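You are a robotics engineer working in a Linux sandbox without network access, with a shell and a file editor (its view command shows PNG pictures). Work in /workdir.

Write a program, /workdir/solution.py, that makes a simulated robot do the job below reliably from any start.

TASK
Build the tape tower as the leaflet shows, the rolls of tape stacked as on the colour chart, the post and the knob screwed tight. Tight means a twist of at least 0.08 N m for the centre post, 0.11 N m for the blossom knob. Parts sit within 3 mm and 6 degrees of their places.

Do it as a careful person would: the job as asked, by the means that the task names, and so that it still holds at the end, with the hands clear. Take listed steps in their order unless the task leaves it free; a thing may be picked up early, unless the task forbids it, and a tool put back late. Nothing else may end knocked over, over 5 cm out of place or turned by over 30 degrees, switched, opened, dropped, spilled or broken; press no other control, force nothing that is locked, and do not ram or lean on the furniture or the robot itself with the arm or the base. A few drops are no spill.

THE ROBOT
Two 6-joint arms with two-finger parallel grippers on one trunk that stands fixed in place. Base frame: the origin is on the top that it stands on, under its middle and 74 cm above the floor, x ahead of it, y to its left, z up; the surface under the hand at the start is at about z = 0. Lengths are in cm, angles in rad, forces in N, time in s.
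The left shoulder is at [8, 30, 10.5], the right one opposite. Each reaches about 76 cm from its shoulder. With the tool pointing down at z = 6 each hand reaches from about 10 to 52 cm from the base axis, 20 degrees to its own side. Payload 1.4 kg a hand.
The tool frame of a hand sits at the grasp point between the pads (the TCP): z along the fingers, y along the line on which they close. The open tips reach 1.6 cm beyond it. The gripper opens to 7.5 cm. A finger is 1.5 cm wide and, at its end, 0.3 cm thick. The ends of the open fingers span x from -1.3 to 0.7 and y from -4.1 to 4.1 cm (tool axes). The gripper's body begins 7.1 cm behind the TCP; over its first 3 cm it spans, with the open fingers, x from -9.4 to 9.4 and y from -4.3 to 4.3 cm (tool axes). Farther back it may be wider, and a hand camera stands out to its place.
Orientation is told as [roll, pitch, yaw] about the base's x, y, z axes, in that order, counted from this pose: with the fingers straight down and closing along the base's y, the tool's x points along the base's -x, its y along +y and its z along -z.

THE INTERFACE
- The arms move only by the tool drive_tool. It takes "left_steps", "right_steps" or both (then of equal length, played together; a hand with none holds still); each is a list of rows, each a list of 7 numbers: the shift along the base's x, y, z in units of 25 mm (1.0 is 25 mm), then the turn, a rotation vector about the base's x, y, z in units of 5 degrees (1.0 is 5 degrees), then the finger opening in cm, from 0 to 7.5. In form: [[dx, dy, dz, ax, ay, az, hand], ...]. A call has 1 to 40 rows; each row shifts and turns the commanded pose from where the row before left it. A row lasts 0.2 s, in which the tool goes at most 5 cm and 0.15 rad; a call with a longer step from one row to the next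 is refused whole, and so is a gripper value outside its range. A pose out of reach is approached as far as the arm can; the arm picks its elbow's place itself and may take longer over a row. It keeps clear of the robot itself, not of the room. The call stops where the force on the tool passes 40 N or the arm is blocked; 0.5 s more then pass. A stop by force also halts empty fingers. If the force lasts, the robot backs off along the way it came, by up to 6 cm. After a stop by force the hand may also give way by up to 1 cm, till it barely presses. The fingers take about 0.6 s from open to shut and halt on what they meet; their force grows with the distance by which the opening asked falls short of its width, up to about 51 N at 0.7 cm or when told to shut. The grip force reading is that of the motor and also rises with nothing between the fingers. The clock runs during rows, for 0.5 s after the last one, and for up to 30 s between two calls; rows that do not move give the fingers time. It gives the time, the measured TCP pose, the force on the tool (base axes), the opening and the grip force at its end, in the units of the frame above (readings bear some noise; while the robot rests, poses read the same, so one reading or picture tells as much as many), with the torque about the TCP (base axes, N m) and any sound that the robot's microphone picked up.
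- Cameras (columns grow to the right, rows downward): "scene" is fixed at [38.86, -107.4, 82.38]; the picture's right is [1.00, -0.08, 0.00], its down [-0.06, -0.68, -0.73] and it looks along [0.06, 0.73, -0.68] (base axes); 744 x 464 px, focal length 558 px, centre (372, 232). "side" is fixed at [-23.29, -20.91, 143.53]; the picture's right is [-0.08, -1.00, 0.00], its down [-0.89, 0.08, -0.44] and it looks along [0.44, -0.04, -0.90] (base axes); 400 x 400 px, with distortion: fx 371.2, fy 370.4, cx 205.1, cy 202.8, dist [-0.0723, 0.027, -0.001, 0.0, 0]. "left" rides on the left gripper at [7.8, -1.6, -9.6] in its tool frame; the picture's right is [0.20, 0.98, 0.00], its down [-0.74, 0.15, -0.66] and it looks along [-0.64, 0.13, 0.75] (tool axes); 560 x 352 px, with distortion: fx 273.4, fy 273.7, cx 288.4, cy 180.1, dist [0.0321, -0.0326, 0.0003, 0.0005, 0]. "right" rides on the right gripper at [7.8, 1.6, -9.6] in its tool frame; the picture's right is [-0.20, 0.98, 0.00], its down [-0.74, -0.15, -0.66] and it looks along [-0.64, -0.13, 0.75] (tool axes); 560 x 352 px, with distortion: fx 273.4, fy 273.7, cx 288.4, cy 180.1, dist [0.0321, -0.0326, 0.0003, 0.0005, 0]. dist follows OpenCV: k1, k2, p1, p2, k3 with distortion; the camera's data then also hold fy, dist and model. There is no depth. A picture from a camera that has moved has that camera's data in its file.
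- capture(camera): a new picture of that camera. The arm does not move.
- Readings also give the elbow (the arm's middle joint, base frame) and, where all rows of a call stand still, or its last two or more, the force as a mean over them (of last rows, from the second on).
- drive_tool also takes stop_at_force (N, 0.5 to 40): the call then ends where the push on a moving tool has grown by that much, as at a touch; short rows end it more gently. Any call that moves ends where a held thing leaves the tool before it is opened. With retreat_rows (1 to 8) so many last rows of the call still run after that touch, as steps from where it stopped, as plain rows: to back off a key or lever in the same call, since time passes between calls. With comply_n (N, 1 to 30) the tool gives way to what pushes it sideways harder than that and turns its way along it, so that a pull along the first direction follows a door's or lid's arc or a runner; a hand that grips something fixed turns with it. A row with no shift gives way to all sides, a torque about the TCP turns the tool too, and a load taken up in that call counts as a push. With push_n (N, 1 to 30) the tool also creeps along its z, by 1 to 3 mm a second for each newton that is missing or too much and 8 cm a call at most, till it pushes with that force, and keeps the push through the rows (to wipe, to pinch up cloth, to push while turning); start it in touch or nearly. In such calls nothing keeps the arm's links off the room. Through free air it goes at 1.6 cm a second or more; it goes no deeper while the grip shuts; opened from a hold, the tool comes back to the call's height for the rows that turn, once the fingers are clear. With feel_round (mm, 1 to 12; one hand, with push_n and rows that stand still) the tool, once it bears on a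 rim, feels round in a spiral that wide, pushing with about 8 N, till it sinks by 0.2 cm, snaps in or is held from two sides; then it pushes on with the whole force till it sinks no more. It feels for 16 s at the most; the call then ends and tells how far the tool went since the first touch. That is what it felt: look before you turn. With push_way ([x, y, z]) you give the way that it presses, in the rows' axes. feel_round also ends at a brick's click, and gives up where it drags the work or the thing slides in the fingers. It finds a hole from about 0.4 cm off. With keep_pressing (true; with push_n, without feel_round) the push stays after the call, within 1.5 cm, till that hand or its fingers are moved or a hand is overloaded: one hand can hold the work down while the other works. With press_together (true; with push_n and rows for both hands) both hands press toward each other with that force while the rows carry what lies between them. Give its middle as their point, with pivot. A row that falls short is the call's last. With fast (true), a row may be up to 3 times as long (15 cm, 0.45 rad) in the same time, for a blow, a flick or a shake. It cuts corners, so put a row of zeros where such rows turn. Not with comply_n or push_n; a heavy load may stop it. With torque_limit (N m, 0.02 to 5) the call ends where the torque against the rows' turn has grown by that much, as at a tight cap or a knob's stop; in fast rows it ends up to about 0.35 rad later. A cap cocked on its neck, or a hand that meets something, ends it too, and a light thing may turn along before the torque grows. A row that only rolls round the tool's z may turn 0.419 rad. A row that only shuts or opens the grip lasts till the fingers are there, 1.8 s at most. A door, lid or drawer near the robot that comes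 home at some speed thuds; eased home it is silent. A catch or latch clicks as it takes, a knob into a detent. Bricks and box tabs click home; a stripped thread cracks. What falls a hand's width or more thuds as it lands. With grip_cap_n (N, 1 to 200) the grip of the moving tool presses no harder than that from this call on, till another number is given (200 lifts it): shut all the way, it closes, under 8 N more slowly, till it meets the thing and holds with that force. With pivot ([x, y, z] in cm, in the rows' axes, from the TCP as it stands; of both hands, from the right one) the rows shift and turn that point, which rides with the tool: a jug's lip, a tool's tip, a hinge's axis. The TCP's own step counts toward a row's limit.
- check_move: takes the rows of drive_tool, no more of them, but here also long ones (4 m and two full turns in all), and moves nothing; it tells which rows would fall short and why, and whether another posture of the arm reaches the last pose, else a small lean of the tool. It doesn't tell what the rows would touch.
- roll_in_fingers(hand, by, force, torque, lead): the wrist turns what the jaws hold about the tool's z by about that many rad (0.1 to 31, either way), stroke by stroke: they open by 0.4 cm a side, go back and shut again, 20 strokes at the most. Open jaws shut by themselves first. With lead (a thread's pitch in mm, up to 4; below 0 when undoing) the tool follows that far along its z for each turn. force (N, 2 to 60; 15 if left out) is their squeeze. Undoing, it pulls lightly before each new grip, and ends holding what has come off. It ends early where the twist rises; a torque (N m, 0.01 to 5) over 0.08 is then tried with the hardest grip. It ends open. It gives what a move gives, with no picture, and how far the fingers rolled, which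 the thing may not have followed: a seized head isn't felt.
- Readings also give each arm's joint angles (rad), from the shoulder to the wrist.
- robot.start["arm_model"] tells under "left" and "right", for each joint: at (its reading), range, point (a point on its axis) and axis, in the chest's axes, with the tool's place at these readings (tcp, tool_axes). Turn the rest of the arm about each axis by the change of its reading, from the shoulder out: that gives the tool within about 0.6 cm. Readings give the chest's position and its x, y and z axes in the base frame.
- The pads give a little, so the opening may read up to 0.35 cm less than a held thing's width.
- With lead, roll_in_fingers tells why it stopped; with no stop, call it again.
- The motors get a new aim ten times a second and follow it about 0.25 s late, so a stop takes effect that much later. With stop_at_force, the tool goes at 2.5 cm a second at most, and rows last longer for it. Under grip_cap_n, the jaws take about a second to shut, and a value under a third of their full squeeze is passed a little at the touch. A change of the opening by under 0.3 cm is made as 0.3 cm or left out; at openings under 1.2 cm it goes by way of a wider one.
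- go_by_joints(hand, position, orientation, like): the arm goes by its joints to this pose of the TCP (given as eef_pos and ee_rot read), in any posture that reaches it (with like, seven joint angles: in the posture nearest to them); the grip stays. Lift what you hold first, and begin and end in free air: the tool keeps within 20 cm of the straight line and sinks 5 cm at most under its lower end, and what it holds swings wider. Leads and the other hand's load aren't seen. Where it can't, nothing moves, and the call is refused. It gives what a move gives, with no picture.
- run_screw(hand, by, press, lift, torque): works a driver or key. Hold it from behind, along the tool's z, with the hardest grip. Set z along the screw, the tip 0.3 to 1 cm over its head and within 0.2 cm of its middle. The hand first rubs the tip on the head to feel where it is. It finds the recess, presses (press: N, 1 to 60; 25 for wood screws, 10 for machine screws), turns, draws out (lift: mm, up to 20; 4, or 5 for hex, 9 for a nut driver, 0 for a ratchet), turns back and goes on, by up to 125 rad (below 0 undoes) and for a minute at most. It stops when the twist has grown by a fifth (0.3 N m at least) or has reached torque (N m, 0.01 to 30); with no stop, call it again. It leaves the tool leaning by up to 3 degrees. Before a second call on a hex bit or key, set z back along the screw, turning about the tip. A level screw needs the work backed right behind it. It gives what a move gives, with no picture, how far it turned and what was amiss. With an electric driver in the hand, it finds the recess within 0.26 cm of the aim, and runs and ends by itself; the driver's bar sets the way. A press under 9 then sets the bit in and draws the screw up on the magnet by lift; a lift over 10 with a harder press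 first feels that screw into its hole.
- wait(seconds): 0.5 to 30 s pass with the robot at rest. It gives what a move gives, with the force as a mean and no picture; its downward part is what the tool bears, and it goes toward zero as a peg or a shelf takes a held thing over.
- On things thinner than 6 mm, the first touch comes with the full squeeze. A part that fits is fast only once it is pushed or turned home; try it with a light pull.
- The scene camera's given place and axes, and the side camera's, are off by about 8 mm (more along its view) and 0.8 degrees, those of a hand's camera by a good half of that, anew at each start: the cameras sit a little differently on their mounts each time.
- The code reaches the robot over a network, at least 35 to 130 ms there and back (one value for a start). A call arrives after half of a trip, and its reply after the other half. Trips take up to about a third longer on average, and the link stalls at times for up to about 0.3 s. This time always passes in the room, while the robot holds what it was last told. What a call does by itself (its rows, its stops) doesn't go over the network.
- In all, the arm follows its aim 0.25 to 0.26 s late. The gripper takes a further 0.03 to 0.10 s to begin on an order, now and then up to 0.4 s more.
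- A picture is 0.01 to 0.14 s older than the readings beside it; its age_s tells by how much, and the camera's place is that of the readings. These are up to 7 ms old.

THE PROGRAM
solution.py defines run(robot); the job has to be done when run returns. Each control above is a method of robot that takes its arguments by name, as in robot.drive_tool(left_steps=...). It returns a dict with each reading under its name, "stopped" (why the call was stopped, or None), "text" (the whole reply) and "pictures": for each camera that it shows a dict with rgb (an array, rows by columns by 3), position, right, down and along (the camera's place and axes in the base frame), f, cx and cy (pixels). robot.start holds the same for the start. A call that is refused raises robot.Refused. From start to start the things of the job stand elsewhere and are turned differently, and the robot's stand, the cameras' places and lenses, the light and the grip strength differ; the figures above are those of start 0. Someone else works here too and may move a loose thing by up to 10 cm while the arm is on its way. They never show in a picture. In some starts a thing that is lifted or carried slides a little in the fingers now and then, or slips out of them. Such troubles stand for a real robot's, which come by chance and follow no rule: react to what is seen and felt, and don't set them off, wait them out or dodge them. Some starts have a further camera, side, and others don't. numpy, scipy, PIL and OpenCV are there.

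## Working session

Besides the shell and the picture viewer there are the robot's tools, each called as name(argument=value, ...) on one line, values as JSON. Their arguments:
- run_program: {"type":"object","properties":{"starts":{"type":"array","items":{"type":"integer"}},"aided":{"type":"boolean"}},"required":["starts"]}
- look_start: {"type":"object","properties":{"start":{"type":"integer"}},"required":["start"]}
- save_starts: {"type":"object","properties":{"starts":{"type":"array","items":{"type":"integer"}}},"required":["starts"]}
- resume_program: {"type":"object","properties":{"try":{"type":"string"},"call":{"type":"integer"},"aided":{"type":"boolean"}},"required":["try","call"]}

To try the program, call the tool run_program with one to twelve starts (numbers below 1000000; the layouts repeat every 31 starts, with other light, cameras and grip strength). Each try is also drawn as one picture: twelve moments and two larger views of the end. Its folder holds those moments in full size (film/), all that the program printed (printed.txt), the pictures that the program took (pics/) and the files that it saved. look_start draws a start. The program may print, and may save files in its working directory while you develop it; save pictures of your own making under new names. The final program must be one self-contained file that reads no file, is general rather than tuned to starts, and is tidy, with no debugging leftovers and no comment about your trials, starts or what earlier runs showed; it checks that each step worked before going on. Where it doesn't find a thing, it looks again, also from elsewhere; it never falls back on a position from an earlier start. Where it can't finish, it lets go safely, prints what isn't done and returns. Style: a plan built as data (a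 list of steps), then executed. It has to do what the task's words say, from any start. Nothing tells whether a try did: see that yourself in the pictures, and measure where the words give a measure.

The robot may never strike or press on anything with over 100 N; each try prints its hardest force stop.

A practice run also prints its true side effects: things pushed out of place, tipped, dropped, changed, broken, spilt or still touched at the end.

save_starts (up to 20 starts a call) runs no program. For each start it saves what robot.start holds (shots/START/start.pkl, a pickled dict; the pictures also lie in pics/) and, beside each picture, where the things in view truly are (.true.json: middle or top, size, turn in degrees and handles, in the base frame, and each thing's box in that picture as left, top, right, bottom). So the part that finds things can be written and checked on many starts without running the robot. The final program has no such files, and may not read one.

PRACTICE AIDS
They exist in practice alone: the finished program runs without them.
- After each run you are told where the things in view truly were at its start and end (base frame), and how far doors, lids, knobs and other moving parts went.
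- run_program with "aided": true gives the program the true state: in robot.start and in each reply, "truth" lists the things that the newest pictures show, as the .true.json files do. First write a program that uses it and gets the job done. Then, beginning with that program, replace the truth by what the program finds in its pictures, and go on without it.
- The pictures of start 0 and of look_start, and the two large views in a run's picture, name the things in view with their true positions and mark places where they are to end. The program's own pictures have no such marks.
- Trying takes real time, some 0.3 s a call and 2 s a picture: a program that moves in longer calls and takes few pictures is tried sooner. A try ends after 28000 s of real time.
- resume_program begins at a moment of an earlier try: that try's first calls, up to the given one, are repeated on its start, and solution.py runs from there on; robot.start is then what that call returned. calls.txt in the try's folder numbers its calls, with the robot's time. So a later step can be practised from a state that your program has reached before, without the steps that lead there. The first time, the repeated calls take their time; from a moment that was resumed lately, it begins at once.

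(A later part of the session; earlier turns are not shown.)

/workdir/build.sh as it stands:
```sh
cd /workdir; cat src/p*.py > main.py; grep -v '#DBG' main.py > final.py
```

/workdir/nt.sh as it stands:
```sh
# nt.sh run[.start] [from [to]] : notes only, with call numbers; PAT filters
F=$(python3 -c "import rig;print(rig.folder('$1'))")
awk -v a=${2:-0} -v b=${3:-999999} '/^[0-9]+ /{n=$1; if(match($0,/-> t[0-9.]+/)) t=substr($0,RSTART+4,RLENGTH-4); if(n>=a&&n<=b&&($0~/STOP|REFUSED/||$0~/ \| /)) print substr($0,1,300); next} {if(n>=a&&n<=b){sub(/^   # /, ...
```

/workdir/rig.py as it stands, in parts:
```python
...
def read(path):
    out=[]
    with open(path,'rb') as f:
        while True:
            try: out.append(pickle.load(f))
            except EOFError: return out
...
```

run_program(starts=[133,142,67,65,70,89])

```text
start 133: the program ran to its end; ended at 1212 s after 1095 calls; force stops 0; side effects: none; picture: runs/056_start133/film.png
truly, at the start (base frame, cm): wooden spindle middle [37.0, 34.9, 3.8], turned 93.0 degrees; wooden spindle middle [59.3, 14.7, 3.8], turned -105.0 degrees; wooden spindle middle [82.6, 37.1, 3.8], turned -7.0 degrees; red tape roll middle [57.6, 59.0, 0.8], turned -37.0 degrees; orange tape roll middle [19.5, 6.2, 0.8], turned 124.0 degrees; yellow tape roll middle [75.7, 38.4, 0.8], turned -40.0 degrees; white tape roll middle [2.7, 17.4, 0.8], turned 111.0 degrees; blue tape roll middle [48.7, 10.1, 0.8], turned -4.0 degrees; teal tape roll middle [51.6, 34.9, 0.8], turned -48.0 degrees; green tape roll middle [14.1, 13.8, 0.8], turned 69.0 degrees; grey tape roll middle [42.0, 45.0, 0.8], turned 64.0 degrees; black tape roll middle [55.0, 26.2, 0.8], turned 41.0 degrees; brown tape roll middle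 [24.8, 33.6, 0.8], turned -131.0 degrees; purple tape roll middle [24.1, 17.4, 0.8], turned 161.0 degrees; pink tape roll middle [44.6, 2.2, 0.8], turned -145.0 degrees; pink top plate middle [32.1, -2.6, 1.0], turned 48.0 degrees
truly, at the end (base frame, cm): wooden spindle middle [46.3, 23.1, 5.8], turned 73.0 degrees; wooden spindle middle [40.4, 17.3, 5.8], turned -96.0 degrees; wooden spindle middle [38.3, 25.3, 5.8], turned -28.0 degrees; red tape roll middle [46.3, 23.1, 2.8], turned -62.0 degrees; orange tape roll middle [46.2, 23.1, 4.3], turned 178.0 degrees; yellow tape roll middle [46.4, 23.1, 5.8], turned -55.0 degrees; white tape roll middle [46.3, 23.3, 7.3], turned -90.0 degrees; blue tape roll middle [40.5, 17.4, 2.8], turned -30.0 degrees; teal tape roll middle [40.4, 17.4, 4.3], turned -107.0 degrees; green tape roll middle [40.4, 17.5, 5.8], turned 72.0 degrees; grey tape roll middle [40.4, 17.2, 7.3], turned -12.0 degrees; black tape roll middle [38.2, 25.4, 2.8], turned 35.0 degrees; brown tape roll middle [38.2, 25.4, 4.3], turned 148.0 degrees; purple tape roll middle [38.2, 25.4, 5.8], turned 175.0 degrees; pink tape roll middle [38.2, 25.3, 7.3], turned -117.0 degrees; pink top plate middle [42.8, 22.3, 9.7], turned 105.0 degrees
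Trouble while trying to stack the white roll at the back left: the tower doesn't show
The tape tower is built.

start 142: the program ran to its end; ended at 1468 s after 1329 calls; force stops 0; side effects: none; picture: runs/056_start142/film.png
truly, at the start (base frame, cm): wooden spindle middle [64.4, 26.9, 3.8], turned -119.0 degrees; wooden spindle middle [44.4, 35.4, 3.8], turned -36.0 degrees; wooden spindle middle [72.0, 35.5, 3.8], turned 101.0 degrees; red tape roll middle [63.5, 39.4, 0.8], turned -50.0 degrees; orange tape roll middle [49.7, 7.5, 0.8], turned -144.0 degrees; yellow tape roll middle [82.4, 35.0, 0.8], turned 162.0 degrees; white tape roll middle [54.2, 28.1, 0.8], turned 22.0 degrees; blue tape roll middle [27.9, 39.0, 0.8], turned -150.0 degrees; teal tape roll middle [45.9, 43.5, 0.8], turned 52.0 degrees; green tape roll middle [18.3, 24.4, 0.8], turned -2.0 degrees; grey tape roll middle [63.1, 54.1, 0.8], turned -93.0 degrees; black tape roll middle [59.4, 20.8, 0.8], turned -116.0 degrees; brown tape roll middle [20.9, 10.9, 0.8], turned -129.0 degrees; purple tape roll middle [33.3, 48.2, 0.8], turned -1.0 degrees; pink tape roll middle [31.8, -7.8, 0.8], turned 55.0 degrees; pink top plate middle [23.3, -1.4, 1.0], turned 45.0 degrees
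truly, at the end (base frame, cm): wooden spindle middle [40.3, 17.2, 5.8], turned -124.0 degrees; wooden spindle middle [46.3, 23.1, 5.8], turned -42.0 degrees; wooden spindle middle [38.2, 25.3, 5.8], turned 90.0 degrees; red tape roll middle [46.2, 23.0, 2.8], turned -54.0 degrees; orange tape roll middle [46.2, 23.0, 4.3], turned -127.0 degrees; yellow tape roll middle [46.2, 23.0, 5.8], turned 136.0 degrees; white tape roll middle [46.4, 23.1, 7.3], turned 14.0 degrees; blue tape roll middle [40.4, 17.1, 2.8], turned 135.0 degrees; teal tape roll middle [40.3, 17.2, 4.3], turned -18.0 degrees; green tape roll middle [40.3, 17.1, 5.8], turned -70.0 degrees; grey tape roll middle [40.2, 17.2, 7.3], turned -127.0 degrees; black tape roll middle [38.2, 25.4, 2.8], turned -145.0 degrees; brown tape roll middle [38.2, 25.4, 4.3], turned -114.0 degrees; purple tape roll middle [38.1, 25.3, 5.8], turned -59.0 degrees; pink tape roll middle [38.1, 25.4, 7.3], turned 103.0 degrees; pink top plate middle [42.8, 22.2, 9.7], turned 104.0 degrees
The tape tower is built.

start 67: the program ran to its end; ended at 1174 s after 994 calls; force stops 0; side effects: none; picture: runs/056_start67/film.png
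truly, at the start (base frame, cm): wooden spindle middle [33.3, 48.1, 3.8], turned -61.0 degrees; wooden spindle middle [44.7, 50.8, 3.8], turned -41.0 degrees; wooden spindle middle [13.7, 34.6, 3.8], turned -71.0 degrees; red tape roll middle [10.7, 50.7, 0.8], turned -50.0 degrees; orange tape roll middle [22.0, 4.8, 0.8], turned 176.0 degrees; yellow tape roll middle [32.4, 73.9, 0.8], turned -5.0 degrees; white tape roll middle [2.1, 17.7, 0.8], turned 58.0 degrees; blue tape roll middle [23.0, -8.1, 0.8], turned -46.0 degrees; teal tape roll middle [22.7, 59.7, 0.8], turned -174.0 degrees; green tape roll middle [22.6, 12.0, 0.8], turned -59.0 degrees; grey tape roll middle [21.7, 67.2, 0.8], turned 67.0 degrees; black tape roll middle [43.4, 29.9, 0.8], turned 7.0 degrees; brown tape roll middle [35.2, -10.0, 0.8], turned -33.0 degrees; purple tape roll middle [13.9, 21.1, 0.8], turned -131.0 degrees; pink tape roll middle [43.2, 22.7, 0.8], turned -95.0 degrees; pink top plate middle [40.7, 6.4, 1.0], turned 80.0 degrees
truly, at the end (base frame, cm): wooden spindle middle [31.4, 34.1, 5.8], turned -87.0 degrees; wooden spindle middle [24.1, 30.1, 5.8], turned -69.0 degrees; wooden spindle middle [31.3, 25.8, 5.8], turned 127.0 degrees; red tape roll middle [31.3, 34.2, 2.8], turned -101.0 degrees; orange tape roll middle [31.4, 34.1, 4.3], turned -116.0 degrees; yellow tape roll middle [31.4, 34.0, 5.8], turned -54.0 degrees; white tape roll middle [31.2, 34.1, 7.3], turned -49.0 degrees; blue tape roll middle [31.2, 25.8, 2.8], turned -4.0 degrees; teal tape roll middle [31.3, 25.8, 4.3], turned 115.0 degrees; green tape roll middle [31.3, 25.8, 5.8], turned -20.0 degrees; grey tape roll middle [31.4, 25.9, 7.3], turned -10.0 degrees; black tape roll middle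 [24.0, 30.0, 2.8], turned -24.0 degrees; brown tape roll middle [24.0, 30.0, 4.3], turned 36.0 degrees; purple tape roll middle [24.0, 30.1, 5.8], turned -127.0 degrees; pink tape roll middle [24.1, 30.1, 7.3], turned -99.0 degrees; pink top plate middle [29.5, 31.1, 9.7], turned 149.0 degrees
The tape tower is built.

start 65: the program ran to its end; ended at 1120 s after 1007 calls; force stops 0; side effects: none; picture: runs/056_start65/film.png
truly, at the start (base frame, cm): wooden spindle middle [50.7, 5.0, 3.8], turned 97.0 degrees; wooden spindle middle [38.8, 27.8, 3.8], turned 16.0 degrees; wooden spindle middle [60.8, 20.0, 3.8], turned 127.0 degrees; red tape roll middle [48.4, 17.5, 0.8], turned -127.0 degrees; orange tape roll middle [25.7, 2.3, 0.8], turned -169.0 degrees; yellow tape roll middle [50.3, 53.4, 0.8], turned -66.0 degrees; white tape roll middle [24.6, 26.7, 0.8], turned 72.0 degrees; blue tape roll middle [0.5, 18.4, 0.8], turned -14.0 degrees; teal tape roll middle [36.3, 47.6, 0.8], turned 53.0 degrees; green tape roll middle [17.1, 24.1, 0.8], turned -78.0 degrees; grey tape roll middle [45.4, 23.9, 0.8], turned -114.0 degrees; black tape roll middle [63.3, 29.7, 0.8], turned -39.0 degrees; brown tape roll middle [6.2, 8.9, 0.8], turned -3.0 degrees; purple tape roll middle [31.7, 39.2, 0.8], turned 149.0 degrees; pink tape roll middle [14.9, 3.8, 0.8], turned -169.0 degrees; pink top plate middle [25.6, -13.8, 1.0], turned 55.0 degrees
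truly, at the end (base frame, cm): wooden spindle middle [33.4, 10.2, 5.8], turned 59.0 degrees; wooden spindle middle [39.3, 16.1, 5.8], turned -2.0 degrees; wooden spindle middle [31.2, 18.2, 5.8], turned 112.0 degrees; red tape roll middle [39.3, 16.2, 2.8], turned -119.0 degrees; orange tape roll middle [39.3, 16.2, 4.3], turned -138.0 degrees; yellow tape roll middle [39.2, 16.2, 5.8], turned -117.0 degrees; white tape roll middle [39.2, 16.1, 7.3], turned 44.0 degrees; blue tape roll middle [33.5, 10.3, 2.8], turned 2.0 degrees; teal tape roll middle [33.5, 10.1, 4.3], turned -27.0 degrees; green tape roll middle [33.4, 10.2, 5.8], turned -145.0 degrees; grey tape roll middle [33.3, 10.1, 7.3], turned -155.0 degrees; black tape roll middle [31.2, 18.2, 2.8], turned -64.0 degrees; brown tape roll middle [31.2, 18.1, 4.3], turned 16.0 degrees; purple tape roll middle [31.2, 18.1, 5.8], turned 105.0 degrees; pink tape roll middle [31.2, 18.2, 7.3], turned -124.0 degrees; pink top plate middle [35.7, 15.2, 9.7], turned 106.0 degrees
The tape tower is built.

start 70: the program ran to its end; ended at 1239 s after 1007 calls; force stops 0; side effects: none; picture: runs/056_start70/film.png
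truly, at the start (base frame, cm): wooden spindle middle [56.2, 46.8, 3.8], turned 160.0 degrees; wooden spindle middle [51.6, 28.0, 3.8], turned 141.0 degrees; wooden spindle middle [34.6, 31.5, 3.8], turned 93.0 degrees; red tape roll middle [37.0, 49.0, 0.8], turned -94.0 degrees; orange tape roll middle [14.3, 1.0, 0.8], turned -49.0 degrees; yellow tape roll middle [29.0, 26.1, 0.8], turned -52.0 degrees; white tape roll middle [13.9, 11.3, 0.8], turned 83.0 degrees; blue tape roll middle [1.2, 17.7, 0.8], turned 138.0 degrees; teal tape roll middle [17.3, 23.4, 0.8], turned -68.0 degrees; green tape roll middle [33.5, -0.4, 0.8], turned -37.0 degrees; grey tape roll middle [47.5, 34.2, 0.8], turned 158.0 degrees; black tape roll middle [62.6, 32.5, 0.8], turned 74.0 degrees; brown tape roll middle [9.4, -6.9, 0.8], turned -101.0 degrees; purple tape roll middle [41.4, 2.5, 0.8], turned -149.0 degrees; pink tape roll middle [48.2, 19.0, 0.8], turned 137.0 degrees; pink top plate middle [26.7, -10.4, 1.0], turned 45.0 degrees
truly, at the end (base frame, cm): wooden spindle middle [31.2, 18.3, 5.8], turned 118.0 degrees; wooden spindle middle [33.4, 10.2, 5.8], turned 95.0 degrees; wooden spindle middle [39.2, 16.1, 5.8], turned 67.0 degrees; red tape roll middle [39.3, 16.0, 2.8], turned -147.0 degrees; orange tape roll middle [39.2, 16.0, 4.3], turned 2.0 degrees; yellow tape roll middle [39.3, 16.0, 5.8], turned -34.0 degrees; white tape roll middle [39.4, 16.1, 7.3], turned 126.0 degrees; blue tape roll middle [33.4, 10.3, 2.8], turned 154.0 degrees; teal tape roll middle [33.4, 10.1, 4.3], turned -134.0 degrees; green tape roll middle [33.3, 10.3, 5.8], turned -40.0 degrees; grey tape roll middle [33.3, 10.3, 7.3], turned 98.0 degrees; black tape roll middle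 [31.1, 18.3, 2.8], turned 47.0 degrees; brown tape roll middle [31.1, 18.4, 4.3], turned -56.0 degrees; purple tape roll middle [31.1, 18.3, 5.8], turned -150.0 degrees; pink tape roll middle [31.1, 18.2, 7.3], turned 127.0 degrees; pink top plate middle [35.8, 15.2, 9.7], turned 105.0 degrees
The tape tower is built.

start 89: the simulator could not run this start; take another
```

```bash
cd /workdir; N=$(PAT=TROUBLE sh nt.sh 56.133 | head -1 | cut -d' ' -f1); NOT=" low " sh nt.sh 56.133 $((N-22)) $((N+30)) | cut -c1-150 | head -24; cat > t76.py <<'E'
import rig,sys,glob,numpy as np
for d in sorted(glob.glob('runs/%03d_*'%int(sys.argv[1]))):
    try: t=rig.read(d+'/tape.pkl')
    except Exception: continue
    F=[(np.linalg.norm(rep[s+'_force']),n,np.round(rep[s+'_force']),np.round(rep[s+'_eef_pos'])) for n,(name,k,rep) in enumerate(t) if name=='drive_tool' and isinstance(rep,dict) for s in ['left' if 'left_steps' in k else 'right']]
    F.sort(key=lambda f:-f[0]); print(d[5:],*['%.0fN@%d%s%s'%f for f in F[:2]])
E
python3 t76.py 56
```

```text
483 CONFIRM yellow [-.03 -.01 .05] .0 .62 20
483 DONE stack the yellow roll at the back left
484 fetch white [.58 17.01 .] r 14 [-157.55 .] 6.6
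486 hover True [.12 -.1 .3]
487 fetch white [.71 16.92 .3] r 14 [-96.93 .] 6.6
489 hover True [0 .01 .11]
492 near [-.02 -.03 .01] .77 115 [-.01 .01 .] .69 52
495 drive_tool l=n2 d[.69, .07, -.33] r[-.4, -1.8, -2.4] w6.6 -> t578.3 [-.39, 14.86, 3.07] F[-5.1, -6.3, 10.3] T[1.57, -.77, .59] w6.65/0.1 | left ha
496 drive_tool l=n2 d[.78, -.0, -.18] r[-.8, -2.0, -2.2] w6.6 -> t579.1 [-.35, 14.84, 3.06] F[-6.3, -5.8, 9.2] T[1.53, -.67, .62] w6.65/0.1 | left han
497 drive_tool l=n2 d[.74, .02, -.17] r[-.8, -2.0, -2.3] w6.6 -> t579.9 [-.35, 14.85, 3.06] F[-6.3, -6.2, 10.3] T[1.58, -.72, .63] w6.65/0.1 | left ha
498 hold [.03 .79 1.01]
504 TROUBLE stack the white roll at the back left the tower doesn't show
507 overlook [39.67 21.4 -.02] 14.9 .66 150
510 tower [-.14 .08 .03] -.0 z .01 .41 68
510 inhand [-.07 .01 0] [0 .1 0] .25 15 [. 0 -.12] [. .2 0] .27 17
512 tower [.26 -.02 .03] -.0 z .03 .52 82
512 inhand [-.08 . 0] [.1 -.2 .] .32 19 [. .01 -.11] [.1 -1.4 .] .36 22
528 REST white .18 [-.06 .]
531 CONFIRM white [.02 -.04 .14] .2 .60 31
531 DONE stack the white roll at the back left
532 fetch blue [46.68 9.56 0] r 46 [-26.68 5.] 6.6
534 hover True [.21 -.07 .08]
056_start133 14N@497[-6. -6. 10.][-0. 15.  3.] 13N@498[-6. -7.  9.][-0. 15.  3.]
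056_start142 13N@406[-2.  1. 13.][46. 23.  5.] 13N@511[-13.  -1.   3.][81. 33.  4.]
056_start65 11N@367[-9. -5. -4.][48. 52.  9.] 10N@234[-8.  4. -5.][49.  7. 13.]
056_start67 14N@76[-1. -0. 14.][29. 30.  8.] 14N@302[ 0. -1. 14.][24. 30.  7.]
056_start70 11N@555[-10.   0.  -3.][59. 32.  9.] 10N@266[9. 3. 2.][56. 47.  5.]
```

```bash
cd /workdir && ls && sh build.sh && wc -l final.py src/* && cat solution.py | head -30
```

```text
__pycache__
build.sh
cal13.pkl
cv
dev.py
e13.pkl
ed.py
exp1.py
exp2.py
exp3.py
exp4.py
exp5.py
exp6.py
exp7.py
exp8.py
exp9.py
fallback1.py
final.py
hook_old.py
hook_peek.py
kin.py
kn
lay.py
main.py
mont.py
nt.sh
ov.py
pics
pics.py
prof.py
resume.json
rig.py
rp.py
runs
shots
sol_exp1.py
solution.py
src
start0
stub.py
sv
sv.py
t1.py
t10.py
t11.py
t12.py
t13.py
t14.py
t15.py
t16.py
t17.py
t18.py
t19.py
t2.py
t20.py
t21.py
t22.py
t23.py
t24.py
t25.py
t26.py
t27.py
t28.py
t29.py
t3.py
t30.py
t31.py
t32.py
t33.py
t34.py
t35.py
t36.py
t37.py
t38.py
t39.py
t4.py
t40.py
t41.py
t42.py
t43.py
t44.py
t45.py
t46.py
t47.py
t48.py
t49.py
t5.py
t50.py
t51.py
t52.py
t53.py
t54.py
t55.py
t56.py
t57.py
t58.py
t59.py
t6.py
t60.py
t61.py
t62.py
t63.py
t64.py
t65.py
t66.py
t67.py
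t68.py
t69.py
t7.py
t70.py
t71.py
t72.py
t73.py
t74.py
t75.py
t76.py
t8.py
t9.py
top.py
tr.sh
v
vis0.py
xa.py
xb.py
xc.py
xd.py
xe.py
xk.py
xp.py
xq.py
xr.py
xs.py
xt.py
xu.py
zoom.py
  2292 final.py
   269 src/p1_base.py
   521 src/p2_vision.py
   200 src/p3_arm.py
   177 src/p4_room.py
   259 src/p5_bench.py
   117 src/p6_look.py
   208 src/p7_plan.py
   494 src/p8_build.py
    75 src/p9_job.py
  4612 total
import sys; sys.path.insert(0,"/workdir")
from xd import run as _r
def run(robot): _r(robot)
```

```bash
cd /workdir && sed -n 1,270p final.py
```

```text
"""Builds the tape tower: centre post, spindles, rolls, top plate and blossom knob.

The arm nearest to the parts does the work. It first looks round with its hand
camera, which tells both where the parts are and how far its own readings are
off. It then works through a plan, looking before every grip and after every
step. Lengths are in cm, angles in rad, forces in N and twists in N m.
"""
import functools
import heapq
import itertools
import math
from collections import namedtuple
from dataclasses import dataclass

import cv2
import numpy as np
from scipy.optimize import least_squares, linear_sum_assignment
from scipy.spatial.transform import Rotation

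DEG = math.pi / 180
UP = np.array([0.0, 0.0, 1.0])
FINGERS_DOWN = np.diag([-1.0, 1.0, -1.0])
OPEN = 7.5

# Sizes of the parts.
BASE_RADIUS, BASE_TOP = 7.8, 2.0
PEG_CIRCLE, PEG_RADIUS, PEG_TOP, STUD_TOP = 4.8, 0.47, 3.37, 3.37
POST_RADIUS, SHOULDER, ROD_TOP = 0.95, 6.7, 9.7
SPINDLE_RADIUS, PIN_TOP = 1.32, 7.5
ROLL_RADIUS, ROLL_CORE, ROLL_BORE, ROLL_HEIGHT = 2.04, 1.66, 1.5, 1.5
PLATE_THICKNESS, PLATE_CORNER, HUB_RADIUS, HUB_TOP = 0.5, 1.7, 1.45, 2.0
KNOB_RADIUS, KNOB_HEIGHT = 1.68, 2.05

# The colour chart: the stacks from the bottom up, in the order of the leaflet.
# Each names its peg; the pegs count anticlockwise, seen from above.
CHART = {
    "back left": (0, ("red", "orange", "yellow", "white")),
    "back right": (2, ("blue", "teal", "green", "grey")),
    "front": (1, ("black", "brown", "purple", "pink")),
}

# How each tape looks beside the table: brightness, warmth and pinkness.
TAPES = {
    "red": (-0.48, 0.68, 0.44), "orange": (-0.26, 0.92, -0.07), "yellow": (-0.06, 0.78, -0.37),
    "white": (0.31, -0.20, 0.02), "blue": (-0.41, -1.05, 0.15), "teal": (-0.27, -0.88, -0.35),
    "green": (-0.44, -0.27, -0.56), "grey": (-0.12, -0.20, 0.03), "black": (-0.85, -0.14, 0.02),
    "brown": (-0.52, 0.34, 0.06), "purple": (-0.27, -0.44, 0.55), "pink": (0.08, 0.00, 0.32),
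}


class Trouble(Exception):
    """Something did not go as it should; the step may be tried again."""


def ranked(candidates, surcharge):
    """The choices of some (cost, choice) pairs with their whole costs, the cheapest first.

    A choice's surcharge is only worked out once it can matter.
    """
    queue = sorted((cost, k, False, choice) for k, (cost, choice) in enumerate(candidates))
    while queue and queue[0][0] < np.inf:
        cost, k, whole, choice = heapq.heappop(queue)
        if whole:
            yield choice, cost
        else:
            heapq.heappush(queue, (cost + surcharge(choice), k, True, choice))


# ---------------------------------------------------------------- geometry

def turn(vector):
    return cv2.Rodrigues(np.asarray(vector, float))[0]


def turn_vector(matrix):
    return Rotation.from_matrix(matrix).as_rotvec()


def turn_x(angle):
    c, s = math.cos(angle), math.sin(angle)
    return np.array([[1, 0, 0], [0, c, -s], [0, s, c]])


def turn_y(angle):
    c, s = math.cos(angle), math.sin(angle)
    return np.array([[c, 0, s], [0, 1, 0], [-s, 0, c]])


def turn_z(angle):
    c, s = math.cos(angle), math.sin(angle)
    return np.array([[c, -s, 0], [s, c, 0], [0, 0, 1]])


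def squared(matrix):
    u, _, v = np.linalg.svd(matrix)
    return u @ v


def heading(angle):
    return np.array([math.cos(angle), math.sin(angle), 0.0])


def bearing(vector):
    return math.atan2(vector[1], vector[0])


def wrapped(angle, period=2 * math.pi):
    return (angle + period / 2) % period - period / 2


def length(vector):
    return float(np.linalg.norm(vector))


def apart(a, b):
    """Distance between two places, seen from above."""
    return math.hypot(a[0] - b[0], a[1] - b[1])


def circle(count):
    angles = np.linspace(0, 2 * math.pi, count, endpoint=False)
    return np.stack([np.cos(angles), np.sin(angles), 0 * angles], 1)


def tool_axes(yaw, tilt, roll=0.0):
    """Fingers pointing down, leaned by tilt toward the bearing yaw, then rolled."""
    return turn_z(yaw) @ turn_y(-tilt) @ FINGERS_DOWN @ turn_z(roll)


class Pose:
    """A place and three axes (the columns of a matrix)."""

    def __init__(self, at=(0, 0, 0), axes=None):
        self.at = np.array(at, float)
        self.axes = np.eye(3) if axes is None else axes

    def __matmul__(self, other):
        return Pose(self.place(other.at), self.axes @ other.axes)

    def place(self, points):
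        return np.asarray(points) @ self.axes.T + self.at

    def inverse(self):
        return Pose(-self.at @ self.axes, self.axes.T)

    def shifted(self, shift):
        return Pose(self.at + shift, self.axes)

    def turned(self, vector, pivot=None):
        pivot = self.at if pivot is None else pivot
        matrix = turn(vector)
        return Pose(pivot + matrix @ (self.at - pivot), matrix @ self.axes)

    def to(self, other):
        """The shift and the turn that lead to another pose."""
        return other.at - self.at, turn_vector(other.axes @ self.axes.T)

    @property
    def yaw(self):
        return bearing(self.axes[:, 0])

    @property
    def lean(self):
        return math.acos(np.clip(self.axes[2, 2], -1, 1))


def upright(at, yaw=0.0):
    return Pose(at, turn_z(yaw))


def straight(start, end, step=1.0):
    """Poses along the straight way from one pose to another, without the first."""
    shift, spin = start.to(end)
    count = max(1, math.ceil(max(length(shift) / step, length(spin) / (0.04 * step))))
    return [start.turned(spin * k / count).shifted(shift * k / count) for k in range(1, count + 1)]


# -------------------------------------------------------------- kinematics

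class Linkage:
    """Closed-form kinematics of one arm, with the errors of its readings.

    errors: zero offsets of joints 2 to 6, sag of joints 2 to 4 under the arm's
    weight, two tilts of the foot and its height.
    """

    ERROR_SPREAD = np.array([1.5 * DEG, 1.5 * DEG, 3 * DEG, 3 * DEG, 4 * DEG,
                             0.5 * DEG, 0.5 * DEG, 0.5 * DEG, 1.5 * DEG, 1.5 * DEG, 0.6])

    def __init__(self, model, chest):
        joints = [k for k, (low, high) in enumerate(model["range"]) if high > low]
        points = np.array(model["point"])[joints] + chest
        axes = np.array(model["axis"])[joints]
        tool = Pose(np.array(model["tcp"]) + chest, squared(np.array(model["tool_axes"]).T))
        wrist = points[4] + axes[4] * ((points[5] - points[4]) @ axes[4])
        self.foot = points[0] * [1, 1, 0]
        self.shoulder = (apart(points[1], points[0]), points[1][2])
        self.links = [length(b - a) for a, b in zip(points[1:4], [points[2], points[3], wrist])]
        self.hand = (tool.at - wrist) @ tool.axes
        self.errors = np.zeros(len(self.ERROR_SPREAD))
        now = self.angles(tool)
        side, frame = heading(now[0] + 90 * DEG), turn_z(now[0]) @ turn_y(now[1:4].sum())
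        sense = np.sign((axes * [UP, side, side, side, frame[:, 0], tool.axes[:, 2]]).sum(1))
        room = np.array(model["range"])[joints] - np.array(model["at"])[joints, None]
        self.limits = np.sort(now[:, None] + sense[:, None] * room)

    def angles(self, tool):
        """Joint angles of the ideal arm for a tool pose; None where it is too far."""
        upper, fore, neck = self.links
        wrist = tool.at - tool.axes @ self.hand - self.foot
        swing = bearing(wrist)
        local = turn_z(-swing) @ tool.axes
        pitch = math.atan2(local[0, 2], local[2, 2]) % (2 * math.pi)
        out = math.hypot(wrist[0], wrist[1]) - self.shoulder[0] - neck * math.sin(pitch)
        up = wrist[2] - self.shoulder[1] - neck * math.cos(pitch)
        cosine = (out ** 2 + up ** 2 - upper ** 2 - fore ** 2) / (2 * upper * fore)
        if abs(cosine) > 1.02:
            return None
        elbow = math.acos(np.clip(cosine, -1, 1))
        lift = math.atan2(out, up) - math.atan2(fore * math.sin(elbow), upper + fore * math.cos(elbow))
        return np.array([swing, lift, elbow, pitch - lift - elbow,
                         -math.asin(np.clip(local[1, 2], -1, 1)), math.atan2(local[1, 0], local[1, 1])])

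    def chain(self, angles):
        """Shoulder, elbow, end of the forearm and wrist of the ideal arm."""
        out = heading(angles[0])
        points = [self.foot + out * self.shoulder[0] + UP * self.shoulder[1]]
        for link, pitch in zip(self.links, np.cumsum(angles[1:4])):
            points.append(points[-1] + link * (out * math.sin(pitch) + UP * math.cos(pitch)))
        return points

    def tool(self, angles):
        axes = turn_z(angles[0]) @ turn_y(angles[1:4].sum()) @ turn_x(angles[4]) @ turn_z(angles[5])
        return Pose(self.chain(angles)[-1] + axes @ self.hand, axes)

    def _offsets(self, angles, errors):
        levers = np.sin(np.cumsum(angles[1:4]))
        loads = np.array([levers @ [1.0, 0.7, 0.3], levers @ [0, 0.7, 0.3], levers[2]])
        return np.r_[0, errors[:3] + errors[5:8] * loads, errors[3:5]]

    def _footing(self, errors):
        return Pose().turned([errors[8], errors[9], 0], self.foot).shifted(UP * errors[10])

    def true_pose(self, angles, errors=None):
        """Where the tool truly is when the joints read these angles."""
        errors = self.errors if errors is None else errors
        return self._footing(errors) @ self.tool(angles + self._offsets(angles, errors))

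    def drift(self):
        """How far these true poses are shifted as a whole, given that in mid-range the readings' places are right."""
        middle = Pose(self.foot + [30, 0, 10], tool_axes(0, 0))
        return (self.true_pose(self.angles(middle)).at - middle.at) * [1, 0.5, 0]

    def solve(self, tool, margin=2 * DEG):
        """The joint readings that truly bring the tool to a pose; None if out of range."""
        angles = self.angles(self._footing(self.errors).inverse() @ tool)
        if angles is None:
            return None
        angles = angles - self._offsets(angles, self.errors)
        inside = (angles > self.limits[:, 0] + margin) & (angles < self.limits[:, 1] - margin)
        return angles if inside.all() and angles[2] > 4 * DEG + margin else None

    def posture(self, tool):
        """The same, with the tool leaned a little where the joints' ranges ask for that."""
        sideways = heading(bearing(tool.at - self.foot) - 90 * DEG)
        tries = (self.solve(tool.turned(sideways * lean * DEG), 0.3 * DEG) for lean in sorted(range(-8, 17), key=abs))
        return next((angles for angles in tries if angles is not None), None)


# ------------------------------------------------------------------ vision
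```

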